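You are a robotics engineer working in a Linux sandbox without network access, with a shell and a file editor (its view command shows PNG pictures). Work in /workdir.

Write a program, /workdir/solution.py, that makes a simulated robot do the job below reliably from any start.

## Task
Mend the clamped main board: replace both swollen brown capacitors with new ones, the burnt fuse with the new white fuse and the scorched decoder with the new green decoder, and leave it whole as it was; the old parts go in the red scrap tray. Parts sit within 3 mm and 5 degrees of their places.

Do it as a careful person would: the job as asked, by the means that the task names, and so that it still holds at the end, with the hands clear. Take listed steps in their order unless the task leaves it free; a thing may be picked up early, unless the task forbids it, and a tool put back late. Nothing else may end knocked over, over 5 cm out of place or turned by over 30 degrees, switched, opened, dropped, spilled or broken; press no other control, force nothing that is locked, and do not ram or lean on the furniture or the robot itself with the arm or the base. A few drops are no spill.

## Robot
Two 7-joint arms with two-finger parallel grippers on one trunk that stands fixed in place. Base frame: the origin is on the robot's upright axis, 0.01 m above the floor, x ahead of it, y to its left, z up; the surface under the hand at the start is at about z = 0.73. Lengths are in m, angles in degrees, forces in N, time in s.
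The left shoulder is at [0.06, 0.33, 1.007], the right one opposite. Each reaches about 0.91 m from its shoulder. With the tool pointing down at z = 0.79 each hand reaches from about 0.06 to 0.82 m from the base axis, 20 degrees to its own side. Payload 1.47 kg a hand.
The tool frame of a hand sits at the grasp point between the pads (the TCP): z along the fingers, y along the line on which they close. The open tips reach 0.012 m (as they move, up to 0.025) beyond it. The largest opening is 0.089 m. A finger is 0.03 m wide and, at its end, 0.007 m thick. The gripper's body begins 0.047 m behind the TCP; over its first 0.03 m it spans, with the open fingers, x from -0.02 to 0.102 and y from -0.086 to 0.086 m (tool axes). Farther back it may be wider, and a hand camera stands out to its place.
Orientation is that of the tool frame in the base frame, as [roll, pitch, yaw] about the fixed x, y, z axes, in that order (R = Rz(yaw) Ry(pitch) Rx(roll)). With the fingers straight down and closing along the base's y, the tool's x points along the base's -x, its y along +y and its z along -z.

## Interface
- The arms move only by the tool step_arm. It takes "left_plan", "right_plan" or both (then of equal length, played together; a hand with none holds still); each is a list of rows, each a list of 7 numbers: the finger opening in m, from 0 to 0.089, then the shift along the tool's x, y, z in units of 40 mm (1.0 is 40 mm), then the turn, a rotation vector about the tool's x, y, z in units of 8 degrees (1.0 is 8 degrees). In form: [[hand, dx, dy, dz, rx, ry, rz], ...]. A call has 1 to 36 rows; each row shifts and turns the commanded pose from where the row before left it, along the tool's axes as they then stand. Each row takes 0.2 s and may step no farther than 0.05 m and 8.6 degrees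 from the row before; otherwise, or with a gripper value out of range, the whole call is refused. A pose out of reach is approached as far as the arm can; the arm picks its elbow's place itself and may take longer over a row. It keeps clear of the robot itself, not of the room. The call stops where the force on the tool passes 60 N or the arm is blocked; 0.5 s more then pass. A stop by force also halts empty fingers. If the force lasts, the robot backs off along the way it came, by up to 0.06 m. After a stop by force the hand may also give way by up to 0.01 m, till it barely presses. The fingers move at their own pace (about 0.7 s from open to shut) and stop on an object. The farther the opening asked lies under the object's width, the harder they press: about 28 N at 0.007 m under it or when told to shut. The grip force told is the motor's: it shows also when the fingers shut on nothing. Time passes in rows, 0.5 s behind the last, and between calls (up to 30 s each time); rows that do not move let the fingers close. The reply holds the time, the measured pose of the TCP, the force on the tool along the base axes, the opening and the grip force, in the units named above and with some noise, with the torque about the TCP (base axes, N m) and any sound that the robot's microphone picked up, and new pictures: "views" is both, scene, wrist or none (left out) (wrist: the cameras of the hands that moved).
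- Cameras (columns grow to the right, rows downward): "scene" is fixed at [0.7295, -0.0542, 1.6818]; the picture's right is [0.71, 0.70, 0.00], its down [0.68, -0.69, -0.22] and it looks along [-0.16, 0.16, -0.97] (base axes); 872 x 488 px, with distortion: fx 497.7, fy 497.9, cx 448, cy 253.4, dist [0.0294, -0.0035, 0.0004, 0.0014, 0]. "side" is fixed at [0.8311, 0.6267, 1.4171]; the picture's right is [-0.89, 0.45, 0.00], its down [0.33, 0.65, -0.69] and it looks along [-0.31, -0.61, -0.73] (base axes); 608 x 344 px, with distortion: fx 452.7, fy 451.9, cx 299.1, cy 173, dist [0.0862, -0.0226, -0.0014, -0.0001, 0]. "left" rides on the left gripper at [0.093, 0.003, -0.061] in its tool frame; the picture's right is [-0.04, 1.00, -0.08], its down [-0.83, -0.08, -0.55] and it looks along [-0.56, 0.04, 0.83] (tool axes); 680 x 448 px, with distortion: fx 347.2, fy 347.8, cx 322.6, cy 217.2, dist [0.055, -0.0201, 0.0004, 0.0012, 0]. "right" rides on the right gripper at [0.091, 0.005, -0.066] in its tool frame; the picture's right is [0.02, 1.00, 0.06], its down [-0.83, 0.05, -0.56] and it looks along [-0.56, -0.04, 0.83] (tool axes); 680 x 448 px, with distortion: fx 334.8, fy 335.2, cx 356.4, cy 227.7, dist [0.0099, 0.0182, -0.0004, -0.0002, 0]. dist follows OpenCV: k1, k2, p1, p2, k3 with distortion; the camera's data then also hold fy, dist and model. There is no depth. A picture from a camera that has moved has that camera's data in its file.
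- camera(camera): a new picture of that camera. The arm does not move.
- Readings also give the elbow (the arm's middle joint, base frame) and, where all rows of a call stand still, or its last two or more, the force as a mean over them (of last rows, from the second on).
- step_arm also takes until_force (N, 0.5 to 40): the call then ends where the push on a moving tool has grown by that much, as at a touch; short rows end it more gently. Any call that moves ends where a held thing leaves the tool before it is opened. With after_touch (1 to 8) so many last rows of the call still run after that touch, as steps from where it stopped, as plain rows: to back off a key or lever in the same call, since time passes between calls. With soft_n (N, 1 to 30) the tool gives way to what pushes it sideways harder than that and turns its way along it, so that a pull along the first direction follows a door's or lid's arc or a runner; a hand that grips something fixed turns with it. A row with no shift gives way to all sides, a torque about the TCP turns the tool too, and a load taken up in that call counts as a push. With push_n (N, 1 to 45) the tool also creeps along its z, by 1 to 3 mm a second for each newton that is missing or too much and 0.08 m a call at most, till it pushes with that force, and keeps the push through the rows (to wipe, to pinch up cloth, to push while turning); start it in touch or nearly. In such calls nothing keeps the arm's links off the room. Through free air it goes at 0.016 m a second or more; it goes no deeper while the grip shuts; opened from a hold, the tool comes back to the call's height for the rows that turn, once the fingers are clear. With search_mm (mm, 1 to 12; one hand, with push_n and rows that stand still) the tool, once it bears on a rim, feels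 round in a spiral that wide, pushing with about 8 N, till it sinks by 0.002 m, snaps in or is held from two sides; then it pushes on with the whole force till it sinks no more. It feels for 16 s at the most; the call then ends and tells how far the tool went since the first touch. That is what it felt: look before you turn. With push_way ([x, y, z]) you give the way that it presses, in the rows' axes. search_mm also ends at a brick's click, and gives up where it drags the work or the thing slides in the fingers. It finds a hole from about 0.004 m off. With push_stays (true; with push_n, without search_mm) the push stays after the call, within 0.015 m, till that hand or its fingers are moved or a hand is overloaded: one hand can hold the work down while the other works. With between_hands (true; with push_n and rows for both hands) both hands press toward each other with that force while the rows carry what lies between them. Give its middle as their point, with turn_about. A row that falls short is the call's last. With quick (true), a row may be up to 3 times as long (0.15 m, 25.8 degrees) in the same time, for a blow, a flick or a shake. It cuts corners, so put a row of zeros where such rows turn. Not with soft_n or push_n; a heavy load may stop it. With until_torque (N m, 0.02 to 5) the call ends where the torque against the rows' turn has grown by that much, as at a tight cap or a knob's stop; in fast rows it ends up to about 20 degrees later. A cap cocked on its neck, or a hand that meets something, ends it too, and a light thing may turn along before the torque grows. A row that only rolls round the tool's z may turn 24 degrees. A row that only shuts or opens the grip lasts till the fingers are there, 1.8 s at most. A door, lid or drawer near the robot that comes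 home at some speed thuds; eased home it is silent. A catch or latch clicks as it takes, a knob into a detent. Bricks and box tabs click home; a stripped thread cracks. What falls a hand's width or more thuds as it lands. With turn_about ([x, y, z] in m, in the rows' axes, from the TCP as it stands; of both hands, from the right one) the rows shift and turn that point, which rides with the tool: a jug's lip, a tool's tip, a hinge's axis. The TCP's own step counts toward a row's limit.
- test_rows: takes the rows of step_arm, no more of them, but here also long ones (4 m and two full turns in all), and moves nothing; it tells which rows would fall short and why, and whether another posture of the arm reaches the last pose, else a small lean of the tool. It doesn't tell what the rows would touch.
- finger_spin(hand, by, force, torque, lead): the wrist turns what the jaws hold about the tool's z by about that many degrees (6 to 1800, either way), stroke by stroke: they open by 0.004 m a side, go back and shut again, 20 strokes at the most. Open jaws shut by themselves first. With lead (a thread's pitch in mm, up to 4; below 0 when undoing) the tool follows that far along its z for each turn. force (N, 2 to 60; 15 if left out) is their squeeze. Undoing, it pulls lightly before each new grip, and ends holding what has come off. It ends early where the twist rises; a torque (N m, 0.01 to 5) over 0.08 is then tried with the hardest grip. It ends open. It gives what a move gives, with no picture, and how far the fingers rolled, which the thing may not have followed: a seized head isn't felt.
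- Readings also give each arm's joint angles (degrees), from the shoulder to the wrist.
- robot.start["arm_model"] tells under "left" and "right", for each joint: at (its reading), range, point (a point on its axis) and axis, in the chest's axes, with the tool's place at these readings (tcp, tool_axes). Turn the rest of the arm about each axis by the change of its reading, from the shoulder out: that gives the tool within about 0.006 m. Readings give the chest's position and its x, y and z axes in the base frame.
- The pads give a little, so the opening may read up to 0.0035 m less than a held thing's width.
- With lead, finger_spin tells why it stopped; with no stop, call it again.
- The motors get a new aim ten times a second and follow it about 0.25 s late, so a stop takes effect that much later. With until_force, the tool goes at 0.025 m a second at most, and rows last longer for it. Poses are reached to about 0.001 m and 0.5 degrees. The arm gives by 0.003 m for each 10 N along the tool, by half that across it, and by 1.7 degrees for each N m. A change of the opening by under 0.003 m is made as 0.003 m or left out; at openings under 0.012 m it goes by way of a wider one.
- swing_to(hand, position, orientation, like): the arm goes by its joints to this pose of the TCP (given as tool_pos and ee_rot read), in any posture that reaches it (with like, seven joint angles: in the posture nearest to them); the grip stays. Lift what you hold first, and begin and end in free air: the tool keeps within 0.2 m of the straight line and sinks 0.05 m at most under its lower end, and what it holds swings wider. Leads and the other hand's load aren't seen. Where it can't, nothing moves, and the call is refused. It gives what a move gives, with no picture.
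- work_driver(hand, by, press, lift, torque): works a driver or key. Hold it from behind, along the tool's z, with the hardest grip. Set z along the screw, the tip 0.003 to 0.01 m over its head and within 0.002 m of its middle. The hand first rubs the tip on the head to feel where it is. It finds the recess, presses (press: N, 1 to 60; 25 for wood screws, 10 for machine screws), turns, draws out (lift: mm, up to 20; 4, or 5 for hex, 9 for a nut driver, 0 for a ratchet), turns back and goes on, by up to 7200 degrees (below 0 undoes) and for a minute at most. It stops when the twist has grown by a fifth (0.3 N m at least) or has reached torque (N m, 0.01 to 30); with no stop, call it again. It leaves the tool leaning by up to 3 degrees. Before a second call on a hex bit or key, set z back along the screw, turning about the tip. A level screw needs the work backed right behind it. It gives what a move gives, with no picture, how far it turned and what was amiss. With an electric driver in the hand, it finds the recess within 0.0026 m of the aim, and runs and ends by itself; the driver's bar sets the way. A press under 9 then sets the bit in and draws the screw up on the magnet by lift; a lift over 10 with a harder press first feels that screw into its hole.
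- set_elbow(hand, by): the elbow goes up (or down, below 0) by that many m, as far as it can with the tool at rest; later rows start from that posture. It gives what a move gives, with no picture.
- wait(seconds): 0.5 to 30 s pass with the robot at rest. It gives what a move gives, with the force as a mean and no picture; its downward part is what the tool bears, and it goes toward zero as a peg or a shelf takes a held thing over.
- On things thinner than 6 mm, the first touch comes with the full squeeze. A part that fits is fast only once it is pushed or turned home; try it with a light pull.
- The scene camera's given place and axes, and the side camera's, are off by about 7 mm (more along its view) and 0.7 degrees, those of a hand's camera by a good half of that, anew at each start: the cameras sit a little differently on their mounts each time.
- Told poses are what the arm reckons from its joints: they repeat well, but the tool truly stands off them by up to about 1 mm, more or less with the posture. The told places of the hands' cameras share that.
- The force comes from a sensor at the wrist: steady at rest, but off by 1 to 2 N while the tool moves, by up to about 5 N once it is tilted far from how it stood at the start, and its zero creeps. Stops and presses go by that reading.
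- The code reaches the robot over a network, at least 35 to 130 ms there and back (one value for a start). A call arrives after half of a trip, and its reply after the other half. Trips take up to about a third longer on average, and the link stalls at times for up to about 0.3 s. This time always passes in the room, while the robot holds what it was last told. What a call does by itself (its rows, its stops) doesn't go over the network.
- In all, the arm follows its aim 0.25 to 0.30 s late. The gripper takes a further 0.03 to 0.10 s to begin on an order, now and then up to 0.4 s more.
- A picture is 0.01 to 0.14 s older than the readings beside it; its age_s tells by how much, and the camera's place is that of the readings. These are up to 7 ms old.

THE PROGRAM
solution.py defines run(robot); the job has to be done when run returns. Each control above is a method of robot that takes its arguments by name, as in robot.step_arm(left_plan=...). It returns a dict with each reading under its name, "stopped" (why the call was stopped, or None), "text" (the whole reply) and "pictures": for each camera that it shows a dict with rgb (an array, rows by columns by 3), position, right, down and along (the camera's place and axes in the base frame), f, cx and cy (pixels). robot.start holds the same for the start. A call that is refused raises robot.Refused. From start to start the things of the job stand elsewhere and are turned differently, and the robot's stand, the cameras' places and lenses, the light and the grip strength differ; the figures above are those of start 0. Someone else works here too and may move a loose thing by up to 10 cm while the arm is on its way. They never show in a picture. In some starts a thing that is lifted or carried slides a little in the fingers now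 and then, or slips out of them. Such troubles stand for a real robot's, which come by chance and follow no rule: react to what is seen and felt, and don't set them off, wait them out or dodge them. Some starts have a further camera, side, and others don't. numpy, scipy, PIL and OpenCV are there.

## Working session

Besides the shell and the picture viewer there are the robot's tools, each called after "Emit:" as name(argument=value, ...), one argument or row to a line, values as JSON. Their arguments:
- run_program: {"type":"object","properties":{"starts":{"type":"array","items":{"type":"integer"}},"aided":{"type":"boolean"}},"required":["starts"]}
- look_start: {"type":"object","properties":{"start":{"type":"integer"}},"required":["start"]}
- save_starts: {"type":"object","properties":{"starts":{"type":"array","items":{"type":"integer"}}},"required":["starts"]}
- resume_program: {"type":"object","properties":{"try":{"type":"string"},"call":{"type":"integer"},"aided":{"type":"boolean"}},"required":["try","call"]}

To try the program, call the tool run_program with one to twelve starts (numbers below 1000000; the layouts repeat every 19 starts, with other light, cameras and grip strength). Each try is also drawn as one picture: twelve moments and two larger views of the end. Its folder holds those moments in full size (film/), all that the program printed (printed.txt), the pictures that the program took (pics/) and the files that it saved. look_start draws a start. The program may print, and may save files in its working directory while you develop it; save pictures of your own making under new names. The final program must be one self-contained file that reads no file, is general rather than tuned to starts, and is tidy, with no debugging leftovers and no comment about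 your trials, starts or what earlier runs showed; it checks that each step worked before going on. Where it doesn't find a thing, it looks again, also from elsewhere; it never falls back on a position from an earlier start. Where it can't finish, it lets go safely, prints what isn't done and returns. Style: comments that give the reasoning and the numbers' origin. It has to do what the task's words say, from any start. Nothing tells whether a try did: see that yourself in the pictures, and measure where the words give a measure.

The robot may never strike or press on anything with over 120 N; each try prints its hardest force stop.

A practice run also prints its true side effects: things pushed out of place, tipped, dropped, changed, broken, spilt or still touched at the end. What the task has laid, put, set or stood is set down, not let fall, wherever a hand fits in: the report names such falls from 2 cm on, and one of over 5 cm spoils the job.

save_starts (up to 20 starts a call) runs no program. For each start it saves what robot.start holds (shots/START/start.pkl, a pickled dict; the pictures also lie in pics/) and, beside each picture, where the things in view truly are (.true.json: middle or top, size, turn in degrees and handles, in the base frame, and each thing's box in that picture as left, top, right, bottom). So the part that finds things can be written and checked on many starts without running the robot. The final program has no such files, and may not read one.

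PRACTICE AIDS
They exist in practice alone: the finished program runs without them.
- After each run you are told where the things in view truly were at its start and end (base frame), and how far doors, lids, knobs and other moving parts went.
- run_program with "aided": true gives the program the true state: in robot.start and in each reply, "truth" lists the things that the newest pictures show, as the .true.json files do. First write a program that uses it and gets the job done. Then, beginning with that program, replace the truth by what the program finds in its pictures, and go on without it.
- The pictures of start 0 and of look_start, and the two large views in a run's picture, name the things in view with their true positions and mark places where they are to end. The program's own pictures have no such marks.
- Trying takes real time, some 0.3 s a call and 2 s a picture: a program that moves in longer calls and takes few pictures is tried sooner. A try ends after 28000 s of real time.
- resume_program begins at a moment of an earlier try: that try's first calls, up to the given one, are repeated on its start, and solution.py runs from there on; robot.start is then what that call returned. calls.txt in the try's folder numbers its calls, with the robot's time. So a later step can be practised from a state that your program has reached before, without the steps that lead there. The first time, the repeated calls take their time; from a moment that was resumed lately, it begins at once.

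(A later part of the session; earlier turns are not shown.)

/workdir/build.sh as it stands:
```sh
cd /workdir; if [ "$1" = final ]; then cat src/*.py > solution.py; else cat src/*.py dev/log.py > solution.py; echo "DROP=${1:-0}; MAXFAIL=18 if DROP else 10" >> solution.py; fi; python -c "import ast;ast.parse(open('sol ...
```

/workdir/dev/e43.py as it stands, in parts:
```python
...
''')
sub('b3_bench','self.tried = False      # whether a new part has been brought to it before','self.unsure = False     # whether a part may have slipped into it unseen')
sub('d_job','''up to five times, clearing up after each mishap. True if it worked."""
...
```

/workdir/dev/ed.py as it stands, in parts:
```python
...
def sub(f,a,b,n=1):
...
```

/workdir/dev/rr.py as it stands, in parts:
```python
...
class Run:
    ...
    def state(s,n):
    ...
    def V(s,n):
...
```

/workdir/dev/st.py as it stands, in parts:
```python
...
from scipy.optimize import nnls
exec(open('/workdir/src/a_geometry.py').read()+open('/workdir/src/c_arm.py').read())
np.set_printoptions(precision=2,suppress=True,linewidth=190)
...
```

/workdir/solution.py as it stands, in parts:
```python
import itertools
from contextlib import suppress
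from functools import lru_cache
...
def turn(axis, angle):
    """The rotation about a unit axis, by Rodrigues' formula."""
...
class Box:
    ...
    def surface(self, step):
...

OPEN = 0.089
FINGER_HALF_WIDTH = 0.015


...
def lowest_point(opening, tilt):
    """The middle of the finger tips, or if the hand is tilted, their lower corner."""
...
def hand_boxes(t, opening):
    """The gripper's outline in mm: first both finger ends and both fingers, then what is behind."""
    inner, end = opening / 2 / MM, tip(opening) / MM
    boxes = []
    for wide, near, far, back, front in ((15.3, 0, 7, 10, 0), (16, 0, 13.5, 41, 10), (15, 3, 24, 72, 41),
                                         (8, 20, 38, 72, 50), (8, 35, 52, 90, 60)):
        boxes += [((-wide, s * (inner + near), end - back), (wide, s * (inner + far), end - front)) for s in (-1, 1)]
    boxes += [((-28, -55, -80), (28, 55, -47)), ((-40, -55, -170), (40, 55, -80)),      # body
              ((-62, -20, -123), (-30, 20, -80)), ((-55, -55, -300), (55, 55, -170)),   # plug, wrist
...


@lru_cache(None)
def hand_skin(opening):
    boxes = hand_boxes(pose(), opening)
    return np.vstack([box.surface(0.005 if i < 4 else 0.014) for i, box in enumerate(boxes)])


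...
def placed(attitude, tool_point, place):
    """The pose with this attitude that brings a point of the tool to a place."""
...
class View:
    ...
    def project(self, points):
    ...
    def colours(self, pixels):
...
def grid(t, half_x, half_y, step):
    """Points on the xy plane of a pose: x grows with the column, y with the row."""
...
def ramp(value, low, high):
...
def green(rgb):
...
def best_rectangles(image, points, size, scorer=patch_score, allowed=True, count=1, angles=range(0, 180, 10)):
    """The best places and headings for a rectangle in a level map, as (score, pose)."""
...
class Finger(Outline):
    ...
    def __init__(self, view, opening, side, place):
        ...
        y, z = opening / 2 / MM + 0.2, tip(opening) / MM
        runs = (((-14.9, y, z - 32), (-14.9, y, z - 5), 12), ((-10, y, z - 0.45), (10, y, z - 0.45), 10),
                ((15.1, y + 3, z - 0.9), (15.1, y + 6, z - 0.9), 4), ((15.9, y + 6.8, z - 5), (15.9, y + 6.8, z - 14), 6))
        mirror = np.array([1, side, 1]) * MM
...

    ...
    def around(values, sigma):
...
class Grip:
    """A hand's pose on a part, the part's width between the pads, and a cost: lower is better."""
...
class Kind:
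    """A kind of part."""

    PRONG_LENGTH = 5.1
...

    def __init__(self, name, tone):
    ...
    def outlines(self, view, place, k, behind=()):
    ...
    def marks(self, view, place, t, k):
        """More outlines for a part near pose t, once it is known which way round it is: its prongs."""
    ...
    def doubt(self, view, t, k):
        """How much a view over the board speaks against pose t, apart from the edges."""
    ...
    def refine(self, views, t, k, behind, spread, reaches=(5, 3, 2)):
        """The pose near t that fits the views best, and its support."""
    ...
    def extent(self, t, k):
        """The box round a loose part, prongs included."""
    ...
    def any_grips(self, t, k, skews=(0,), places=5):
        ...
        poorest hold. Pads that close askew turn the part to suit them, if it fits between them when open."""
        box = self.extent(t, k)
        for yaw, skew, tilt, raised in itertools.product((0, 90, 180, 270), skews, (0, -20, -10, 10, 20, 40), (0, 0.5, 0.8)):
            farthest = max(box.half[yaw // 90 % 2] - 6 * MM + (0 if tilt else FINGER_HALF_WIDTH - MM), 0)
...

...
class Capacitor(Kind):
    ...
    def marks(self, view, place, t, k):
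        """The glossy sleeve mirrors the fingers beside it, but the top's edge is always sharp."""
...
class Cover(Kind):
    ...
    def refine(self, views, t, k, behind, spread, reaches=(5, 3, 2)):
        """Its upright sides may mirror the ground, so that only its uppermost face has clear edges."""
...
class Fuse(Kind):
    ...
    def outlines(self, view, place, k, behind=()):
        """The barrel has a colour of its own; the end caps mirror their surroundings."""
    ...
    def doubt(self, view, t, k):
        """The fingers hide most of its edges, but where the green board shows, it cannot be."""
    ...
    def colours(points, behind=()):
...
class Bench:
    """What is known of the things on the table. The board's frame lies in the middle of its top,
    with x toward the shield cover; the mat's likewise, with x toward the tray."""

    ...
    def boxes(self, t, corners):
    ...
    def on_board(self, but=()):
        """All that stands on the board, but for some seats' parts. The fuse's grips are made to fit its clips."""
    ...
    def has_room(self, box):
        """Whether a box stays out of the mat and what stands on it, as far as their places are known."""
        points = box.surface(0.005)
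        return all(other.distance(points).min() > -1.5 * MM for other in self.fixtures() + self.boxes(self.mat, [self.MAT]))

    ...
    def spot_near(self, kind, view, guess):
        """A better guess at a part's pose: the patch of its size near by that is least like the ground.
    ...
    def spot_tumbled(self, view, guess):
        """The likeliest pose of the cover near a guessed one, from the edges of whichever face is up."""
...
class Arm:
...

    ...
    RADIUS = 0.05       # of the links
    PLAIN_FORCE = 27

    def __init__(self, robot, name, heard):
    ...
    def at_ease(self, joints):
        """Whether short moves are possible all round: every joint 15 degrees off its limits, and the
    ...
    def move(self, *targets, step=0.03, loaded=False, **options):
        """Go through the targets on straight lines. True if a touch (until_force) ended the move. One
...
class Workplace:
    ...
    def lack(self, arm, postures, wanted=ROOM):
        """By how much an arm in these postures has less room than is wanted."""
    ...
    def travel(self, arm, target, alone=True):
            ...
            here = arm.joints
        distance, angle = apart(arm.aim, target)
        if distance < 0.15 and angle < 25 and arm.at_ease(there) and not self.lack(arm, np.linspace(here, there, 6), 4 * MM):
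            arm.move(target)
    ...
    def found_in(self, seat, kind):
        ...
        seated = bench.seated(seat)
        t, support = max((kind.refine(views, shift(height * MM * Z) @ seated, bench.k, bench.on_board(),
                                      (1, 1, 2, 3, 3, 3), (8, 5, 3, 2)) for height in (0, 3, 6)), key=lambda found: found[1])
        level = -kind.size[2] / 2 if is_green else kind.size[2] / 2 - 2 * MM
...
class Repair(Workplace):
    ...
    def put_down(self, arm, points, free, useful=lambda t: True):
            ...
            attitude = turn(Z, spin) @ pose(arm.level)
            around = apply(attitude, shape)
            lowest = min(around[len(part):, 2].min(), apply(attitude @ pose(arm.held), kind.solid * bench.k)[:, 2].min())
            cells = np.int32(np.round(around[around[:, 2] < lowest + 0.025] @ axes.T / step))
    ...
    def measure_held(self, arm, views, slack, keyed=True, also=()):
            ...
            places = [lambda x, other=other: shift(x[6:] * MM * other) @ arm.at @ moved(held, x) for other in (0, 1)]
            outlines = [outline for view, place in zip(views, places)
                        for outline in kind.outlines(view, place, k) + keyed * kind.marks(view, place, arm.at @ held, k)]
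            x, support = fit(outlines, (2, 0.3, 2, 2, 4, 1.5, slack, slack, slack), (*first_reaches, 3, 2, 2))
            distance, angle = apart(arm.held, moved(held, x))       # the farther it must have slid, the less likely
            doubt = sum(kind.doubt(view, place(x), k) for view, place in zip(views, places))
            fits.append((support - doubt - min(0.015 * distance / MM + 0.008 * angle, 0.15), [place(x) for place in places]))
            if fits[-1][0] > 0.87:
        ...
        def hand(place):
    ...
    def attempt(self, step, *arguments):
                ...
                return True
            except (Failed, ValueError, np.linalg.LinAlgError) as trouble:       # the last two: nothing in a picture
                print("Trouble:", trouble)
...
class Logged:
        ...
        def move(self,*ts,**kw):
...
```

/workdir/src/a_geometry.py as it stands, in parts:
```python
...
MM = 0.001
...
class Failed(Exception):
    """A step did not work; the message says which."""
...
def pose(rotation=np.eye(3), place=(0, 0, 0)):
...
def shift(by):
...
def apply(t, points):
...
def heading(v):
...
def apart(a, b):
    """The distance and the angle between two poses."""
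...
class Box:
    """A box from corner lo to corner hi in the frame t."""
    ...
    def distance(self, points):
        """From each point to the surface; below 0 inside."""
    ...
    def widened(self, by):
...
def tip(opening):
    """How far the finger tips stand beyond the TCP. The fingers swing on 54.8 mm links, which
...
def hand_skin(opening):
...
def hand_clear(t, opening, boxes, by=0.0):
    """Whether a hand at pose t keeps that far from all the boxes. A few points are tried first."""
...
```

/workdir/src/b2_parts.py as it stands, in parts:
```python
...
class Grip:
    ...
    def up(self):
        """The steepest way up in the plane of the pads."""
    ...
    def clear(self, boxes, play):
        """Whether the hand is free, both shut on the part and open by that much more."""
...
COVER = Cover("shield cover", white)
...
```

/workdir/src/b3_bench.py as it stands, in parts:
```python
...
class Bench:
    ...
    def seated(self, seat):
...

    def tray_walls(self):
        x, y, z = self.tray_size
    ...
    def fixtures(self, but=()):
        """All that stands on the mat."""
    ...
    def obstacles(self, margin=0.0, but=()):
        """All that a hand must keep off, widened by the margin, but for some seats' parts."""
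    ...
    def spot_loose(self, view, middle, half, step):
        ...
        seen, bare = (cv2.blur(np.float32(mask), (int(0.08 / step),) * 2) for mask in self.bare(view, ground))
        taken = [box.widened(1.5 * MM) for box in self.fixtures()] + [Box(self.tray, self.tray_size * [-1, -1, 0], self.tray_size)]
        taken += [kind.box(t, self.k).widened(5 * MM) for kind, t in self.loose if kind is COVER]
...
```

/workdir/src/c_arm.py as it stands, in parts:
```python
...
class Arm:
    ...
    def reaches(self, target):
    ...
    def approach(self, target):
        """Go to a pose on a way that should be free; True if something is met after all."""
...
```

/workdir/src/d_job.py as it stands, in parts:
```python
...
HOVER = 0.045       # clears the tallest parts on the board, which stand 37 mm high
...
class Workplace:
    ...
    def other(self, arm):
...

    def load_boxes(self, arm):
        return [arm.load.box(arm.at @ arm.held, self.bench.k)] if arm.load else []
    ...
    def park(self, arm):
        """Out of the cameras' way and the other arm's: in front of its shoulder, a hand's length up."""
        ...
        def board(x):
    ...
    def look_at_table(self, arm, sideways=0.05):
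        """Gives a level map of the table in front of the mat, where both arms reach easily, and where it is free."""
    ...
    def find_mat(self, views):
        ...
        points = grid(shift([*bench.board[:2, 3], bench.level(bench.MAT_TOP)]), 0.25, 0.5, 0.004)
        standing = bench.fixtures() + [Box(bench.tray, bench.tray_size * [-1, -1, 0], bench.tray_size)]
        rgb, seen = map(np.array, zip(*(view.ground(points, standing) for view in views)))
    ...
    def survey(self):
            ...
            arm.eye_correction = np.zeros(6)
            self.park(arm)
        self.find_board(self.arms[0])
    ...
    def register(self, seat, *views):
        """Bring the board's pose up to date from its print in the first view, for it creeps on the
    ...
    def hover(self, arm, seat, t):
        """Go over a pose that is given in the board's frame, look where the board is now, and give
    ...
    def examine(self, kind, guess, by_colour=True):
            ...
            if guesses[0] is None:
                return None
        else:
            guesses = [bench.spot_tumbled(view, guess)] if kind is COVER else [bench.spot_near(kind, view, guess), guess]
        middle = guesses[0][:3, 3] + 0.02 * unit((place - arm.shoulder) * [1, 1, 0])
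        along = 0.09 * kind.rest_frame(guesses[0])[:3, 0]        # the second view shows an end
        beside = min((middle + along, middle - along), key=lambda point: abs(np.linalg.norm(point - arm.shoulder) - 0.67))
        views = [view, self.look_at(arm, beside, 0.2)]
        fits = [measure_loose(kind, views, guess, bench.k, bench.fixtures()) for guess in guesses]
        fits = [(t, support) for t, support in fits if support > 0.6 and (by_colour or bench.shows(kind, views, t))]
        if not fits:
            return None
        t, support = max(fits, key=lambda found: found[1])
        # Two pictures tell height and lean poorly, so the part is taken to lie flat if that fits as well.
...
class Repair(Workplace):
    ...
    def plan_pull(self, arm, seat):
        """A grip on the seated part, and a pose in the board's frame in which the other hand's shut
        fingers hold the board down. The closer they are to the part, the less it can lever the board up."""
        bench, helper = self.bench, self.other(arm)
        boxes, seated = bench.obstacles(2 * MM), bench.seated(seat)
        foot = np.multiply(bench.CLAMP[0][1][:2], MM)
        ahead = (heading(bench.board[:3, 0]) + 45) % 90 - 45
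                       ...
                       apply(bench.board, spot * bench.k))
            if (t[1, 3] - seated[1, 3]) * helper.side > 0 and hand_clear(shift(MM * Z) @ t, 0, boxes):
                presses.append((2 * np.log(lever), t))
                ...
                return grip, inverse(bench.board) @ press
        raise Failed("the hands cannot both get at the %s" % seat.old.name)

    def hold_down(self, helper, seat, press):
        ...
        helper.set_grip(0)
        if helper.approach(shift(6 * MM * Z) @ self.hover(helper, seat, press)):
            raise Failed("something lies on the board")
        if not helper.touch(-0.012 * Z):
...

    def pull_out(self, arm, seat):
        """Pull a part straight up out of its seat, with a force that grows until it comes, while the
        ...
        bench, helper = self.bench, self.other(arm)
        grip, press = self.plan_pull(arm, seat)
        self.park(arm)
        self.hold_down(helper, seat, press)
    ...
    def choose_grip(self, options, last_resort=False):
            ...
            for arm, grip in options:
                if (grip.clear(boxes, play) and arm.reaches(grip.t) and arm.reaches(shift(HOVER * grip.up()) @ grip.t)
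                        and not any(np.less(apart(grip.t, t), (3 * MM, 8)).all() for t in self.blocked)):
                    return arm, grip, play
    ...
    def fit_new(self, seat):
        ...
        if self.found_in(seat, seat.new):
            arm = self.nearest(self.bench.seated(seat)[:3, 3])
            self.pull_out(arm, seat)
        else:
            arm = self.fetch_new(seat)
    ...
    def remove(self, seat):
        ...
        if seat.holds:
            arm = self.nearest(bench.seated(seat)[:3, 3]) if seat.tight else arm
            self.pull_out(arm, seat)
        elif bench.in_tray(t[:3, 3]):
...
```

```bash
cd /workdir/dev && cat off.py | head -30; cat > q1.py <<'EOF'
from rr import *
r=Run('032_start125'); r.V(421); J=r.J; B=r.B
J.register(B.cover, r.V(421))
t=pose(Rotation.from_euler('xyz',[-125,0,90],degrees=True).as_matrix(),np.array([105.9,46.5,19.4])*MM)
t=shift(6*MM*Z)@B.board@t
skin=apply(t,hand_skin(0.0))
obs=B.obstacles()
print(len(obs),len(B.fixtures()))
for i,b in enumerate(obs):
    d=b.distance(skin)
    if d.min()<0.012: print(i,(d.min()*1000).round(1),(b.t[:3,3]*1000).round(),(b.half*1000).round(1), (hand_skin(0.0)[d.argmin()]*1000).round())
EOF
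python q1.py
```

```text
import pickle,glob,sys,time
for f in sorted(glob.glob('/workdir/src/*.py')): exec(compile(open(f).read(),f,'exec'))
np.set_printoptions(precision=2,suppress=True,linewidth=190)
def load(f):
    D=pickle.load(open(f,'rb'))
    for d in D:
        d['pic']['rgb']=cv2.imdecode(d['pic']['rgb'],1)
    return D
def view(d,**k): return View(d['pic'],[b for t,w in d['hands'].values() for b in hand_boxes(t,w)[:-2]],**k)
def mont(ims,cols,scale=1,out='/workdir/pics/m.png'):
    ims=[cv2.resize(np.uint8(np.clip(i if i.ndim==3 else np.dstack([i]*3),0,255)),None,fx=scale,fy=scale,interpolation=cv2.INTER_CUBIC if scale>1 else cv2.INTER_AREA) for i in ims]
    h=max(i.shape[0] for i in ims); w=max(i.shape[1] for i in ims); rows=(len(ims)+cols-1)//cols
    M=np.zeros((rows*h,cols*w,3),np.uint8)
    for k,i in enumerate(ims): M[k//cols*h:k//cols*h+i.shape[0],k%cols*w:k%cols*w+i.shape[1]]=i
    cv2.imwrite(out,M[:,:,::-1])
def things(D,name):
    out={}
    for d in D:
        for t in d['truth'] or []:
            if t['name']==name and 'centre' in t: out[tuple(t['centre'])]=t
    return list(out.values())
def old(f):
    r=pickle.load(open(f,'rb')); h=list(r['pictures'])[0]; st=r.get('state',r)
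    return dict(cam=h,pic=r['pictures'][h],hands={n:(pose(Rotation.from_euler('xyz',st[n+'_ee_rot'],degrees=True).as_matrix(),st[n+'_tool_pos']),st[n+'_grip_width']) for n in('left','right')})
27 23
2 6.0 [642.  51. 764.] [98.2 59.4  7.8] [-15.   7.  24.]
14 6.3 [664.   6. 789.] [29.4 20.5 17.2] [-15.  -7.  24.]
21 4.5 [ 732. -176.  761.] [63.5  2.  14.2] [ 28.  55. -47.]
22 3.5 [ 679. -116.  761.] [ 2.  53.2 14.2] [ -8.  52. -36.]
```

```bash
cd /workdir/dev && cat > q2.py <<'EOF'
from rr import *
import os
names=[os.path.basename(os.path.dirname(f)) for f in sorted(glob.glob('/workdir/runs/0[23][0-9]_*/rec.pkl'))]
seen=set()
for n in names[::-1]:
    lay=int(n.split('start')[1])%19
    if lay in seen: continue
    try:
        r=Run(n)
        m=[c for c in r.ns if r.rec[c]['bench'].get('mat') is not None][0]
    except Exception as ex: continue
    seen.add(lay); r.state(m); J=r.J; B=r.B; out=[]
    for seat in B.seats:
        if seat is B.decoder: B.cover.holds=None
        if seat is B.cover: B.cover.holds=COVER
        for arm in J.arms:
            try:
                g,p=J.plan_pull(arm,seat); tipp=apply(p,[0,-J.other(arm).side*7*MM,tip(0)])/B.k/MM
                out.append('%s(%d,%d)'%(arm.name[0],round(tipp[0]),round(tipp[1])))
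            except Failed: out.append(arm.name[0]+'--NONE')
    print(lay,round(heading(B.board[:3,0])),' '.join(out),flush=True)
EOF
python q2.py > /tmp/before.txt; cat > e44.py <<'EOF'
from ed import *
sub('b3_bench','''    def tray_walls(self):''','''    def tray_box(self, heaped=0.0):
        """The tray as a solid, with what may stand up over its rim."""
        return Box(self.tray, self.tray_size * [-1, -1, 0], self.tray_size + heaped * Z)

    def tray_walls(self):''')
sub('b3_bench','[Box(self.tray, self.tray_size * [-1, -1, 0], self.tray_size)]','[self.tray_box()]')
sub('d_job','[Box(bench.tray, bench.tray_size * [-1, -1, 0], bench.tray_size)]','[bench.tray_box()]')
sub('d_job','boxes, seated = bench.obstacles(2 * MM), bench.seated(seat)\n        foot','boxes, seated = bench.obstacles(2 * MM) + [bench.tray_box(0.01).widened(3 * MM)], bench.seated(seat)\n        foot')
EOF
python e44.py; python q2.py > /tmp/after.txt; cat /tmp/before.txt; echo; diff /tmp/before.txt /tmp/after.txt | grep '^>'
```

```text
16 -95 l(-20,-12) r(-70,-12) l(-20,-12) r(-70,12) l(70,0) r(-70,-36) l(60,12) r(0,0) l(70,12) r(0,0)
15 -93 l(-20,-12) r(-70,-12) l(-20,-12) r(-70,12) l(70,0) r(-70,-36) l(60,24) r(0,0) l(70,0) r(0,0)
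14 -90 l(-30,-12) r(-70,-24) l(-30,-36) r(-70,12) l(70,0) r(-70,-36) l(60,0) r(0,0) l(70,0) r(0,0)
13 -85 l(-30,-12) r(-70,-24) l(-30,-36) r(-70,12) l(70,0) r(-70,-36) l(60,0) r(0,0) l(70,0) r(0,0)
12 -86 l(-30,-12) r(-70,-24) l(-30,-36) r(-70,12) l(70,0) r(-70,-36) l(60,0) r(0,0) l(70,0) r(0,0)
11 -84 l(-30,-12) r(-70,-24) l(-30,-36) r(-70,12) l(70,0) r(-70,-36) l(60,12) r(0,0) l(70,0) r(0,0)
10 -89 l(-30,-24) r(-70,-24) l(-30,-36) r(-70,12) l(70,0) r(-70,-36) l(60,0) r(0,0) l(70,0) r(0,0)
9 -106 l(-30,-24) r(-70,-24) l(-30,-36) r(-70,0) l(70,0) r(-70,-36) l(60,36) r(0,0) l(70,0) r(0,0)
8 -80 l(-30,-12) r(-70,-24) l(-30,-36) r(-70,12) l(70,0) r(-70,-36) l(60,0) r(0,0) l(70,0) r(0,0)
7 -87 l(-30,-12) r(-70,-24) l(-30,-36) r(-70,12) l(70,0) r(-70,-36) l(60,12) r(0,0) l(70,12) r(0,0)
6 -88 l(-30,-12) r(-70,-24) l(-30,-36) r(-70,12) l(70,0) r(-70,-36) l(60,0) r(0,0) l(70,0) r(0,0)
5 -87 l(-30,-12) r(-70,-24) l(-30,-36) r(-70,12) l(70,0) r(-70,-36) l(60,0) r(0,0) l(70,0) r(0,0)
4 -92 l(-30,-12) r(-70,-24) l(-30,-36) r(-70,12) l(70,0) r(-70,-36) l(60,36) r(0,0) l(70,0) r(0,0)
3 -88 l(-30,-12) r(-70,-24) l(-30,-36) r(-70,12) l(70,0) r(-70,-36) l(60,0) r(0,0) l(70,0) r(0,0)
2 -88 l(-30,-12) r(-70,-24) l(-30,-36) r(-70,12) l(70,0) r(-70,-36) l(60,0) r(0,0) l(70,0) r(0,0)
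1 -86 l(-30,-12) r(-70,-24) l(-30,-36) r(-70,12) l(70,0) r(-70,-36) l(60,0) r(0,0) l(70,0) r(0,0)
0 -84 l(-30,-12) r(-70,-24) l(-30,-36) r(-70,12) l(70,0) r(-70,-36) l(60,0) r(0,0) l(70,0) r(0,0)
18 -85 l(-30,-12) r(-70,-24) l(-30,-36) r(-70,12) l(70,0) r(-70,-36) l(60,0) r(0,0) l(70,0) r(0,0)
17 -93 l(-30,-24) r(-70,-24) l(-30,-36) r(-70,12) l(70,0) r(-70,-36) l--NONE r(0,0) l--NONE r(0,0)

> 16 -95 l(-20,-12) r(-70,-12) l(-20,-12) r(-70,12) l--NONE r(-70,-36) l(70,0) r(0,0) l--NONE r(0,0)
> 15 -93 l(-20,-12) r(-70,-12) l(-20,-12) r(-70,12) l--NONE r(-70,-36) l(70,0) r(0,0) l--NONE r(0,0)
> 11 -84 l(-30,-12) r(-70,-24) l(-30,-36) r(-70,12) l(70,24) r(-70,-36) l(60,36) r(0,0) l(70,24) r(0,0)
> 10 -89 l(-30,-24) r(-70,-24) l(-30,-36) r(-70,12) l(70,0) r(-70,-36) l(60,36) r(0,0) l(70,0) r(0,0)
> 9 -106 l(-30,-24) r(-70,-24) l(-30,-36) r(-70,0) l--NONE r(-70,-36) l(70,0) r(0,0) l--NONE r(0,0)
> 8 -80 l(-30,-12) r(-70,-24) l(-30,-36) r(-70,12) l--NONE r(-70,-36) l(70,0) r(0,0) l--NONE r(0,0)
> 7 -87 l(-30,-12) r(-70,-24) l(-30,-36) r(-70,12) l--NONE r(-70,-36) l(70,0) r(0,0) l--NONE r(0,0)
> 6 -88 l(-30,-12) r(-70,-24) l(-30,-36) r(-70,12) l--NONE r(-70,-36) l(70,0) r(0,0) l--NONE r(0,0)
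> 5 -87 l(-30,-12) r(-70,-24) l(-30,-36) r(-70,12) l--NONE r(-70,-36) l(70,0) r(0,0) l--NONE r(0,0)
> 4 -92 l(-30,-12) r(-70,-24) l(-30,-36) r(-70,12) l--NONE r(-70,-36) l(60,36) r(0,0) l--NONE r(0,0)
> 2 -88 l(-30,-12) r(-70,-24) l(-30,-36) r(-70,12) l--NONE r(-70,-36) l(70,0) r(0,0) l--NONE r(0,0)
> 18 -85 l(-30,-12) r(-70,-24) l(-30,-36) r(-70,12) l(70,0) r(-70,-36) l(60,36) r(0,0) l(70,0) r(0,0)
> 17 -93 l(-30,-24) r(-70,-24) l(-30,-36) r(-70,12) l--NONE r(-70,-36) l--NONE r(0,0) l--NONE r(0,0)
```

```bash
cd /workdir/dev && python - <<'EOF'
from ed import *
sub('d_job','[bench.tray_box(0.01).widened(3 * MM)]','[bench.tray_box(0.002).widened(2 * MM)]')
EOF
python q2.py > /tmp/after.txt; diff /tmp/before.txt /tmp/after.txt | grep '^>'; cat pulls2.py | head -30; python pulls2.py 2>&1 | tail -30
```

```text
> 16 -95 l(-20,-12) r(-70,-12) l(-20,-12) r(-70,12) l(70,0) r(-70,-36) l(60,36) r(0,0) l(70,0) r(0,0)
> 15 -93 l(-20,-12) r(-70,-12) l(-20,-12) r(-70,12) l(70,0) r(-70,-36) l(60,36) r(0,0) l(70,0) r(0,0)
> 8 -80 l(-30,-12) r(-70,-24) l(-30,-36) r(-70,12) l(70,0) r(-70,-36) l(70,0) r(0,0) l(70,0) r(0,0)
> 7 -87 l(-30,-12) r(-70,-24) l(-30,-36) r(-70,12) l(70,0) r(-70,-36) l(60,36) r(0,0) l(70,0) r(0,0)
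> 6 -88 l(-30,-12) r(-70,-24) l(-30,-36) r(-70,12) l(70,0) r(-70,-36) l(60,36) r(0,0) l(70,0) r(0,0)
> 5 -87 l(-30,-12) r(-70,-24) l(-30,-36) r(-70,12) l(70,0) r(-70,-36) l(60,36) r(0,0) l(70,0) r(0,0)
> 2 -88 l(-30,-12) r(-70,-24) l(-30,-36) r(-70,12) l(70,0) r(-70,-36) l(70,0) r(0,0) l(70,0) r(0,0)
import re,glob,sys,numpy as np
res=[]
for d in sorted(glob.glob('/workdir/runs/%s*'%(sys.argv[1] if len(sys.argv)>1 else '0'))):
    try: L=open(d+'/log.txt').read().split('\n')
    except: continue
    for i,l in enumerate(L):
        m=re.search(r'>> (remove|uncover) \(seat:(\w+)',l)
        if not m: continue
        sec=[]
        for x in L[i+1:]:
            if '>>' in x: break
            sec.append(x)
        rows=[re.match(r'(\d+) \S+ (\w\w) (\w) (\d+) (.*?)\[(.*?)\] F \[(.*?)\] w (\S+) ?(.*)',x) for x in sec]
        rows=[r for r in rows if r]
        if not any('plan_pull' in x for x in sec): continue
        pop=[j for j,r in enumerate(rows) if 'pop' in r[9] or 'blocked' in r[9]]
        if not pop: continue
        j=pop[0]; h=[r for r in rows[:j] if r[2]=='sw'][-1][3]
        mine=[r for r in rows[:j] if r[3]==h]
        k=max(i for i,r in enumerate(mine) if r[4]!='1')
        p=np.array(mine[-1][6].split(),float); r=np.hypot(p[0]-60,p[1]-(330 if h=='L' else -330))
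        fs=[-float(r_[7].split()[2]) for r_ in mine[k+3:]]
        if len(fs)>=5: res.append((r,d.split('/')[-1].replace('_start','/'),m[2][:3],h,fs,'BLK' if 'blocked' in rows[j][9] else ''))
for r in sorted(res): print('%.0f'%r[0],*r[1:])
663 026/103 cap R [2.8, 6.4, 9.5, 12.1, 13.5, 16.5, 19.1, 19.0] 
663 030/122 cap R [3.0, 4.3, 9.5, 12.5, 14.8, 16.1, 17.2] 
669 014/8 dec R [3.7, 5.0, 9.1, 13.1, 15.8, 16.5] 
675 021/3 cap R [3.2, 6.2, 9.3, 11.6, 12.9, 15.8, 15.9] 
675 032/127 cap R [3.7, 5.8, 9.1, 11.6, 13.6, 15.8] 
676 030/117 cap R [2.0, 6.5, 8.3, 11.9, 13.0, 14.9, 17.3, 18.8] 
677 014/3 cap R [2.7, 4.5, 10.0, 12.4, 13.9, 15.5] 
678 013/3 cap R [2.7, 6.0, 9.0, 11.5, 14.1, 15.7] 
679 016/12 cap R [1.7, 6.4, 8.9, 11.3, 14.1, 15.1, 17.4, 16.8] 
683 012/4 cap R [1.7, 7.4, 9.3, 11.2, 13.1, 13.7] 
687 030/116 cap R [1.9, 4.1, 9.6, 13.8, 13.9, 16.6, 17.2] 
691 028/109 cap R [3.3, 6.5, 8.9, 11.8, 11.8] 
692 027/109 cap R [2.0, 7.8, 11.0, 11.3, 11.6] 
693 032/128 cap R [1.8, 6.6, 10.2, 12.0, 12.9, 15.3, 16.9] 
694 032/129 cap R [1.9, 6.8, 8.8, 13.0, 14.5, 16.2, 18.3, 19.7] 
698 027/106 cap R [1.5, 6.9, 10.6, 12.9, 13.0, 16.4, 16.5] 
698 016/10 cap R [3.1, 5.7, 9.4, 12.5, 12.7] 
702 030/121 cap R [0.8, 7.6, 10.3, 11.3, 12.1] 
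703 026/106 cap R [-0.1, 5.0, 10.7, 12.8, 14.1, 16.5, 16.5] 
703 026/102 cap R [2.4, 4.4, 10.2, 12.1, 13.0, 15.6, 18.1, 18.6] 
710 026/103 cap R [1.5, 4.7, 10.4, 11.3, 13.7, 15.2, 17.7, 18.6] 
710 030/122 cap R [0.9, 5.9, 9.8, 12.0, 13.3, 14.6, 17.3] 
727 020/18 cap R [1.9, 7.3, 7.4, 12.8, 14.3, 16.5, 17.2] 
731 030/116 cap R [2.4, 6.0, 10.1, 12.1, 13.0, 15.8, 17.8, 18.2, 17.2] 
733 029/114 cap R [2.1, 5.8, 8.3, 14.1, 15.0, 16.4, 16.4] 
733 026/104 cap R [1.4, 4.7, 6.3, 12.3, 12.0] 
743 016/10 cap R [1.6, 5.6, 9.9, 12.1, 12.0] 
746 026/106 cap R [1.1, 5.2, 10.2, 10.3, 12.8, 15.6, 15.6, 16.1, 15.9] BLK
747 026/106 cap R [1.0, 7.2, 10.5, 11.0, 12.6, 15.2, 16.0] 
772 029/114 cap R [2.2, 4.4, 11.4, 12.3, 12.9, 14.1] 
```

```bash
cd /workdir/dev && cat > e45.py <<'EOF'
from ed import *
sub('b3_bench','''    def tray_box(self, heaped=0.0):
        """The tray as a solid, with what may stand up over its rim."""
        return Box(self.tray, self.tray_size * [-1, -1, 0], self.tray_size + heaped * Z)''','''    def tray_box(self, margin=0.0):
        """The tray as a solid."""
        return Box(self.tray, (self.tray_size + margin) * [-1, -1, 0], self.tray_size + margin)''')
sub('d_job','[bench.tray_box(0.002).widened(2 * MM)]','[bench.tray_box(2 * MM)]')
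sub('d_job','''        """A grip on the seated part, and a pose in the board's frame in which the other hand's shut
        fingers hold the board down. The closer they are to the part, the less it can lever the board up."""''',
'''        """A grip on the seated part, and a pose in the board's frame in which the other hand's shut fingers
        hold the board down; or None. The closer they are to the part, the less it can lever the board up."""''')
sub('d_job','''            if (t[1, 3] - seated[1, 3]) * helper.side > 0 and hand_clear(shift(MM * Z) @ t, 0, boxes):''',
'''            on_own_side = (t[1, 3] - seated[1, 3]) * helper.side > 0
            if on_own_side and not self.was_blocked(t) and hand_clear(shift(MM * Z) @ t, 0, boxes):''')
sub('d_job','''        raise Failed("the hands cannot both get at the %s" % seat.old.name)
''','''        return None

    def puller(self, seat, point=None):
        """The arm that is to pull a part out: the one nearest to a point, or else to the seat, provided
        that the other hand finds a place to hold the board."""
        nearest = self.nearest(self.bench.seated(seat)[:3, 3] if point is None else point)
        for arm in (nearest, self.other(nearest)):
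            plan = self.plan_pull(arm, seat)
            if plan:
                return arm, plan
        raise Failed("the hands cannot both get at the %s" % seat.holds.name)
''')
sub('d_job','''        if helper.approach(shift(6 * MM * Z) @ self.hover(helper, seat, press)):
            raise Failed("something lies on the board")''','''        t = self.hover(helper, seat, press)
        if helper.approach(shift(6 * MM * Z) @ t):
            self.blocked.append(t)
            raise Failed("the %s hand met something over the board" % helper.name)''')
sub('d_job','def pull_out(self, arm, seat):','def pull_out(self, arm, seat, grip, press):')
sub('d_job','''        grip, press = self.plan_pull(arm, seat)
        self.park(arm)''','''        self.park(arm)''')
sub('d_job','''            arm = self.nearest(self.bench.seated(seat)[:3, 3])
            self.pull_out(arm, seat)''','''            arm, plan = self.puller(seat)
            self.pull_out(arm, seat, *plan)''')
sub('d_job','''            arm = self.nearest(bench.seated(seat)[:3, 3]) if seat.tight else arm
            self.pull_out(arm, seat)''','''            arm, plan = self.puller(seat, None if seat.tight else bench.tray[:3, 3])
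            self.pull_out(arm, seat, *plan)''')
sub('d_job','''            arm = self.nearest(self.bench.seated(seat)[:3, 3])
            table = self.look_at_table(arm, 0.17)
            self.pull_out(arm, seat)''','''            arm, plan = self.puller(seat)
            table = self.look_at_table(arm, 0.17)
            self.pull_out(arm, seat, *plan)''')
sub('d_job','''                if (grip.clear(boxes, play) and arm.reaches(grip.t) and arm.reaches(shift(HOVER * grip.up()) @ grip.t)
                        and not any(np.less(apart(grip.t, t), (3 * MM, 8)).all() for t in self.blocked)):''',
'''                if (grip.clear(boxes, play) and arm.reaches(grip.t) and arm.reaches(shift(HOVER * grip.up()) @ grip.t)
                        and not self.was_blocked(grip.t)):''')
sub('d_job','''    def load_boxes(self, arm):''','''    def was_blocked(self, t):
        return any(np.less(apart(t, blocked), (3 * MM, 8)).all() for blocked in self.blocked)

    def load_boxes(self, arm):''')
sub('d_job','''        """The arm that is to pull a part out: the one nearest to a point, or else to the seat, provided
        that the other hand finds a place to hold the board."""''','''        """The arm that is to pull a part out, and its plan. That is the arm nearest to the point, or
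        with no point to the seat, provided that the other hand finds a place to hold the board."""''')
EOF
python e45.py; cd ..; grep -n "plan_pull\|pull_out" dev/log.py; awk 'length>120{print FILENAME":"FNR": "$0}' src/*.py
```

```text
63:    for c,names in((Repair,'remove uncover fit_new scrap set_aside hand_over inspect set_in press_home let_go pick_up survey calibrate register examine examine_cover plan_pull put_down choose_grip measure_offered sight found_in'),(Bench,'spot_loose spot_fallen')):
src/b1_vision.py:238:                 ((15.1, y + 3, z - 0.9), (15.1, y + 6, z - 0.9), 4), ((15.9, y + 6.8, z - 5), (15.9, y + 6.8, z - 14), 6))
src/b2_parts.py:112:         hand = placed(across @ turn(Y, tilt), lowest_point(width, tilt), apply(across, [slide, 0, self.reach * MM - raised]))
src/b2_parts.py:113:         return Grip(box.t @ hand, width, (abs(tilt) + abs(roll) + 3 * abs(skew)) / 40 + (abs(slide) + 3 * raised) / 0.02)
src/b2_parts.py:119:         for yaw, skew, tilt, raised in itertools.product((0, 90, 180, 270), skews, (0, -20, -10, 10, 20, 40), (0, 0.5, 0.8)):
src/b3_bench.py:27:     HOLDERS = (((-187.5, 36, 0), (-172.5, 44, 8.4)), ((-141.5, 36, 0), (-126.5, 44, 8.4)),        # pink, fixed to the mat
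src/b3_bench.py:55:         return boxes + [seat.holds.box(self.seated(seat), self.k) for seat in self.seats if seat.holds and seat not in but]
src/b3_bench.py:82:         return all(other.distance(points).min() > -1.5 * MM for other in self.fixtures() + self.boxes(self.mat, [self.MAT]))
src/b3_bench.py:157:                     taken.append(Box(t, -self.k * kind.size * [0.55, 0.55, 0.85], self.k * kind.size * [0.55, 0.55, 0.85]))
src/b3_bench.py:181:             score, t = best_rectangles(np.gradient(np.log(rgb + 20), axis=(1, 0)), points, size[:2], frame_score, likely,
src/b3_bench.py:192:         emptied = [seat.old.box(self.seated(seat), self.k) for seat in self.seats if seat.old is kind and not seat.holds]
src/b3_bench.py:198:         found = best_rectangles(ramp(change, 0.06, 0.2) * (seen & seen_then), points, kind.footprint[:2] * self.k, count=3)
src/d_job.py:74:                 yield higher + aside, self.lack(arm, [(joints + corner) / 2, *np.linspace(corner, last, 4)], wanted), poses, last
src/d_job.py:87:         if distance < 0.15 and angle < 25 and arm.at_ease(there) and not self.lack(arm, np.linspace(here, there, 6), 4 * MM):
src/d_job.py:136:         for yaw, tilt, roll, aside, distance in itertools.product(range(-90, 91, 30), (-15, 10, 35, 60), (0, 25, -25, 45, -45),
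src/d_job.py:162:         tops = np.vstack([grid(shift(seat.place + seat.old.size[2] / 2 * Z), *seat.old.size[:2] / 2, 0.003).reshape(-1, 3)
src/d_job.py:165:             bench.board = min((t, t @ turn(Z, 180)), key=lambda t: green(view.colours(view.project(apply(t, tops)))).mean())
src/d_job.py:258:         _, t = best_rectangles(likeness, points, np.multiply(bench.MAT[1][:2], 2 * bench.k * MM), angles=range(50, 131, 2))[0]
src/d_job.py:358:             guesses = [bench.spot_tumbled(view, guess)] if kind is COVER else [bench.spot_near(kind, view, guess), guess]
src/d_job.py:361:         beside = min((middle + along, middle - along), key=lambda point: abs(np.linalg.norm(point - arm.shoulder) - 0.67))
src/d_job.py:406:                                       (1, 1, 2, 3, 3, 3), (8, 5, 3, 2)) for height in (0, 3, 6)), key=lambda found: found[1])
src/d_job.py:483:         for (_, grip), (_, press) in sorted(itertools.product(grips, presses), key=lambda pair: pair[0][0] + pair[1][0]):
src/d_job.py:554:         room = np.float32(ndimage.distance_transform_edt(np.pad(free, 1)) - ndimage.distance_transform_edt(~np.pad(free, 1)))[1:-1, 1:-1] * step
src/d_job.py:561:             lowest = min(around[len(part):, 2].min(), apply(attitude @ pose(arm.held), kind.solid * bench.k)[:, 2].min())
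src/d_job.py:691:                         for outline in kind.outlines(view, place, k) + keyed * kind.marks(view, place, arm.at @ held, k)]
src/d_job.py:695:             fits.append((support - doubt - min(0.015 * distance / MM + 0.008 * angle, 0.15), [place(x) for place in places]))
src/d_job.py:813:                         arm.move(placed(hand(place), apply(arm.held, foot), apply(arm.at @ arm.held, foot)), loaded=True)
```

```bash
cd /workdir/dev && cp -r ../src /tmp/src_before_tidy && cat > e46.py <<'EOF'
from ed import *
# ---- module docstring
sub('a_geometry','import itertools\n','''"""Mend the clamped main board with two arms.

1. Survey: the hand cameras are calibrated against the robot's own fingers and the board, which also gives the
   board's pose, height and scale. Then the scrap tray, the mat and the new parts are found.
2. Each old part is pulled out while the other hand holds the board down, and is set down in the tray.
3. Each new part is picked up, turned upright and the right way round by handing it to the other hand, measured
   against the board by both cameras, and pressed in until it is heard to snap home.
4. The shield cover over the decoder is set aside for that part, and is put back last.

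Every step checks its outcome by sight, force, finger opening or sound. After a mishap the hands lay down what they
hold, the thing is looked for anew, and the step is tried again. Lengths are in m unless mm are named, forces in N.
"""

import itertools
''')
sub('a_geometry','''OPEN = 0.089
FINGER_HALF_WIDTH = 0.015
''','''OPEN = 0.089                    # both from the data sheet
FINGER_HALF_WIDTH = 0.015
''')
sub('a_geometry','''    """The gripper's outline in mm: first both finger ends and both fingers, then what is behind."""''',
'''    """The gripper's outline in mm, from the data sheet and from pictures of it: first both finger ends,
    then the fingers and their links, then what is behind."""''')
sub('a_geometry','''def hand_skin(opening):
''','''def hand_skin(opening):
    """Points on a hand, in the tool's frame; closer together on the fingers, which go into tight places."""
''')
# ---- vision
sub('b1_vision','''                ((15.1, y + 3, z - 0.9), (15.1, y + 6, z - 0.9), 4), ((15.9, y + 6.8, z - 5), (15.9, y + 6.8, z - 14), 6))''',
'''                ((15.1, y + 3, z - 0.9), (15.1, y + 6, z - 0.9), 4),
                ((15.9, y + 6.8, z - 5), (15.9, y + 6.8, z - 14), 6))''')
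sub('b1_vision','''        runs = (((-14.9, y, z - 32), (-14.9, y, z - 5), 12), ((-10''','''        runs = (((-14.9, y, z - 32), (-14.9, y, z - 5), 12),
                ((-10''')
# ---- parts
sub('b2_parts','''    """A kind of part."""
''','''    """A kind of part. Each kind gives its `body`, as points on its convex hull, and in mm:
    depths  how far under its top the finger tips may hold it at its seat, which ends at the socket's rim;
    reach   how far under its middle they go when it lies loose, which is nearly to the ground;
    entry   the height over its home under which it stands in its seat and no longer on the rim."""
''')
sub('b2_parts','''        hand = placed(across @ turn(Y, tilt), lowest_point(width, tilt), apply(across, [slide, 0, self.reach * MM - raised]))
        return Grip(box.t @ hand, width, (abs(tilt) + abs(roll) + 3 * abs(skew)) / 40 + (abs(slide) + 3 * raised) / 0.02)''',
'''        place = apply(across, [slide, 0, self.reach * MM - raised])
        cost = (abs(tilt) + abs(roll) + 3 * abs(skew)) / 40 + (abs(slide) + 3 * raised) / 0.02
        return Grip(box.t @ placed(across @ turn(Y, tilt), lowest_point(width, tilt), place), width, cost)''')
sub('b2_parts','''        box = self.extent(t, k)
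        for yaw, skew, tilt, raised in itertools.product((0, 90, 180, 270), skews, (0, -20, -10, 10, 20, 40), (0, 0.5, 0.8)):''',
'''        box, tilts = self.extent(t, k), (0, -20, -10, 10, 20, 40)
        for yaw, skew, tilt, raised in itertools.product((0, 90, 180, 270), skews, tilts, (0, 0.5, 0.8)):''')
# ---- bench
sub('b3_bench','''    HOLDERS = (((-187.5, 36, 0), (-172.5, 44, 8.4)), ((-141.5, 36, 0), (-126.5, 44, 8.4)),        # pink, fixed to the mat''',
'''    HOLDERS = (((-187.5, 36, 0), (-172.5, 44, 8.4)), ((-141.5, 36, 0), (-126.5, 44, 8.4)),        # pink, on the mat''')
sub('b3_bench','''    with x toward the shield cover; the mat's likewise, with x toward the tray."""''',
'''    with x toward the shield cover; the mat's likewise, with x toward the tray. The shapes of board and mat
    are pairs of box corners in these frames, in mm at k = 1, read off close-up pictures."""''')
sub('b3_bench','''        return boxes + [seat.holds.box(self.seated(seat), self.k) for seat in self.seats if seat.holds and seat not in but]''',
'''        filled = [seat for seat in self.seats if seat.holds and seat not in but]
        return boxes + [seat.holds.box(self.seated(seat), self.k) for seat in filled]''')
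sub('b3_bench','''        points = box.surface(0.005)
        return all(other.distance(points).min() > -1.5 * MM for other in self.fixtures() + self.boxes(self.mat, [self.MAT]))''',
'''        points, others = box.surface(0.005), self.fixtures() + self.boxes(self.mat, [self.MAT])
        return all(other.distance(points).min() > -1.5 * MM for other in others)''')
sub('b3_bench','''                    taken.append(Box(t, -self.k * kind.size * [0.55, 0.55, 0.85], self.k * kind.size * [0.55, 0.55, 0.85]))''',
'''                    half = self.k * kind.size * [0.55, 0.55, 0.85]      # the prongs may be at either end
                    taken.append(Box(t, -half, half))''')
sub('b3_bench','''            score, t = best_rectangles(np.gradient(np.log(rgb + 20), axis=(1, 0)), points, size[:2], frame_score, likely,
                                       angles=range(0, 180, 4))[0]''','''            slopes = np.gradient(np.log(rgb + 20), axis=(1, 0))
            score, t = best_rectangles(slopes, points, size[:2], frame_score, likely, angles=range(0, 180, 4))[0]''')
sub('b3_bench','''        emptied = [seat.old.box(self.seated(seat), self.k) for seat in self.seats if seat.old is kind and not seat.holds]''',
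'''        emptied = [kind.box(self.seated(seat), self.k) for seat in self.seats if seat.old is kind and not seat.holds]''')
sub('b3_bench','''        found = best_rectangles(ramp(change, 0.06, 0.2) * (seen & seen_then), points, kind.footprint[:2] * self.k, count=3)''',
'''        changed = ramp(change, 0.06, 0.2) * (seen & seen_then)
        found = best_rectangles(changed, points, kind.footprint[:2] * self.k, count=3)''')
# ---- arm
sub('c_arm','    PLAIN_FORCE = 27\n','    PLAIN_FORCE = 27    # the most that a plain move presses with before the arm counts as blocked\n')
# ---- job
sub('d_job','''                yield higher + aside, self.lack(arm, [(joints + corner) / 2, *np.linspace(corner, last, 4)], wanted), poses, last''',
'''                postures = [(joints + corner) / 2, *np.linspace(corner, last, 4)]
                yield higher + aside, self.lack(arm, postures, wanted), poses, last''')
sub('d_job','''        distance, angle = apart(arm.aim, target)
        if distance < 0.15 and angle < 25 and arm.at_ease(there) and not self.lack(arm, np.linspace(here, there, 6), 4 * MM):''',
'''        near = np.less(apart(arm.aim, target), (0.15, 25)).all()
        if near and arm.at_ease(there) and not self.lack(arm, np.linspace(here, there, 6), 4 * MM):''')
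sub('d_job','''        for yaw, tilt, roll, aside, distance in itertools.product(range(-90, 91, 30), (-15, 10, 35, 60), (0, 25, -25, 45, -45),
                                                                  (0, 0.45, -0.45), (0.17, 0.2, 0.24)):''',
'''        attitudes = itertools.product(range(-90, 91, 30), (-15, 10, 35, 60), (0, 25, -25, 45, -45))
        for (yaw, tilt, roll), aside, distance in itertools.product(attitudes, (0, 0.45, -0.45), (0.17, 0.2, 0.24)):''')
sub('d_job','''        tops = np.vstack([grid(shift(seat.place + seat.old.size[2] / 2 * Z), *seat.old.size[:2] / 2, 0.003).reshape(-1, 3)
                          for seat in (*bench.capacitors, bench.cover)]) * bench.k
        if bench.board_print is None:
            bench.board = min((t, t @ turn(Z, 180)), key=lambda t: green(view.colours(view.project(apply(t, tops)))).mean())
        else:
            bench.board = min((t, t @ turn(Z, 180)), key=lambda t: apart(t, bench.board)[1])''',
'''        tops = [grid(shift(seat.place + seat.old.size[2] / 2 * Z), *seat.old.size[:2] / 2, 0.003).reshape(-1, 3)
                for seat in (*bench.capacitors, bench.cover)]
        tops, both_ways = np.vstack(tops) * bench.k, (t, t @ turn(Z, 180))
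        if bench.board_print is None:
            bench.board = min(both_ways, key=lambda t: green(view.colours(view.project(apply(t, tops)))).mean())
        else:
            bench.board = min(both_ways, key=lambda t: apart(t, bench.board)[1])''')
sub('d_job','''        _, t = best_rectangles(likeness, points, np.multiply(bench.MAT[1][:2], 2 * bench.k * MM), angles=range(50, 131, 2))[0]''',
'''        size = np.multiply(bench.MAT[1][:2], 2 * bench.k * MM)
        _, t = best_rectangles(likeness, points, size, angles=range(50, 131, 2))[0]     # it lies along the table''')
sub('d_job','''        else:
            guesses = [bench.spot_tumbled(view, guess)] if kind is COVER else [bench.spot_near(kind, view, guess), guess]''',
'''        elif kind is COVER:
            guesses = [bench.spot_tumbled(view, guess)]
        else:
            guesses = [bench.spot_near(kind, view, guess), guess]''')
sub('d_job','''        beside = min((middle + along, middle - along), key=lambda point: abs(np.linalg.norm(point - arm.shoulder) - 0.67))''',
'''        beside = min(middle + along, middle - along, key=lambda at: abs(np.linalg.norm(at - arm.shoulder) - 0.67))''')
sub('d_job','''        t, support = max((kind.refine(views, shift(height * MM * Z) @ seated, bench.k, bench.on_board(),
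                                      (1, 1, 2, 3, 3, 3), (8, 5, 3, 2)) for height in (0, 3, 6)), key=lambda found: found[1])''',
'''        starts = [shift(height * MM * Z) @ seated for height in (0, 3, 6)]
        fits = [kind.refine(views, t, bench.k, bench.on_board(), (1, 1, 2, 3, 3, 3), (8, 5, 3, 2)) for t in starts]
        t, support = max(fits, key=lambda found: found[1])''')
sub('d_job','''        for (_, grip), (_, press) in sorted(itertools.product(grips, presses), key=lambda pair: pair[0][0] + pair[1][0]):''',
'''        pairs = sorted(itertools.product(grips, presses), key=lambda pair: pair[0][0] + pair[1][0])
        for (_, grip), (_, press) in pairs:''')
sub('d_job','''        room = np.float32(ndimage.distance_transform_edt(np.pad(free, 1)) - ndimage.distance_transform_edt(~np.pad(free, 1)))[1:-1, 1:-1] * step''',
'''        inside, outside = (ndimage.distance_transform_edt(mask) for mask in (np.pad(free, 1), ~np.pad(free, 1)))
        room = np.float32(inside - outside)[1:-1, 1:-1] * step''')
sub('d_job','''            around = apply(attitude, shape)
            lowest = min(around[len(part):, 2].min(), apply(attitude @ pose(arm.held), kind.solid * bench.k)[:, 2].min())''',
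'''            around, solid = apply(attitude, shape), apply(attitude @ pose(arm.held), kind.solid * bench.k)
            lowest = min(around[len(part):, 2].min(), solid[:, 2].min())''')
sub('d_job','''            outlines = [outline for view, place in zip(views, places)
                        for outline in kind.outlines(view, place, k) + keyed * kind.marks(view, place, arm.at @ held, k)]''',
'''            outlines = []
            for view, place in zip(views, places):
                outlines += kind.outlines(view, place, k) + keyed * kind.marks(view, place, arm.at @ held, k)''')
sub('d_job','''            doubt = sum(kind.doubt(view, place(x), k) for view, place in zip(views, places))
            fits.append((support - doubt - min(0.015 * distance / MM + 0.008 * angle, 0.15), [place(x) for place in places]))''',
'''            doubt = min(0.015 * distance / MM + 0.008 * angle, 0.15)
            doubt += sum(kind.doubt(view, place(x), k) for view, place in zip(views, places))
            fits.append((support - doubt, [place(x) for place in places]))''')
sub('d_job','''                        arm.move(placed(hand(place), apply(arm.held, foot), apply(arm.at @ arm.held, foot)), loaded=True)''',
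'''                        upright = placed(hand(place), apply(arm.held, foot), apply(arm.at @ arm.held, foot))
                        arm.move(upright, loaded=True)''')
sub('d_job','''            except (Failed, ValueError, np.linalg.LinAlgError) as trouble:       # the last two: nothing in a picture''',
'''            except (Failed, ValueError, cv2.error) as trouble:       # the last two: nothing to fit in a picture''')
EOF
python e46.py; cd ..; python -c "import numpy as np; print(np.__version__, np.linalg.LinAlgError.__mro__)"; awk 'length>120{print FILENAME":"FNR": "$0}' src/*.py; sh build.sh final; python -m pycodestyle --max-line-length=120 solution.py 2>&1 | head -20; python -m pyflakes solution.py; grep -n "^# ----" -B3 solution.py | head -80
```

```text
2.3.5 (<class 'numpy.linalg.LinAlgError'>, <class 'ValueError'>, <class 'Exception'>, <class 'BaseException'>, <class 'object'>)
python3.13: No module named pycodestyle
29-    """A step did not work; the message says which."""
30-
31-
32:# ---------------------------------------------------------------- geometry
--
134-        return apply(self.t, grid[np.abs(grid).max(1) == 1] * self.half)
135-
136-
137:# ---------------------------------------------------------------- the hand
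--
195-    return pose(attitude, place - attitude[:3, :3] @ tool_point)
196-
197-
198:# ---------------------------------------------------------------- pictures
--
339-    return found
340-
341-
342:# ---------------------------------------------------------------- fitting outlines
--
441-        return self.points, self.ahead
442-
443-
444:# ---------------------------------------------------------------- printed surfaces
--
516-        return lambda x: (self.view.project(apply(self.place(x), points)) - pixels).ravel(), np.repeat(weights, 2)
517-
518-
519:# ---------------------------------------------------------------- the parts
--
817-    return max(turns, key=lambda turned: sum(keying_evidence(kind, view, t @ turned, k) for view, t in sightings))
818-
819-
820:# ---------------------------------------------------------------- the bench
--
1020-        return [t @ kind.lying for score, t in found if score > 0.2]
1021-
1022-
1023:# ---------------------------------------------------------------- the arms
--
1286-
1287-
1288-
1289:# ---------------------------------------------------------------- moving about and looking
--
1738-        raise Failed("no %s was found" % kind.name)
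1739-
1740-
1741:# ---------------------------------------------------------------- the repair
python3.13: No module named pyflakes
```

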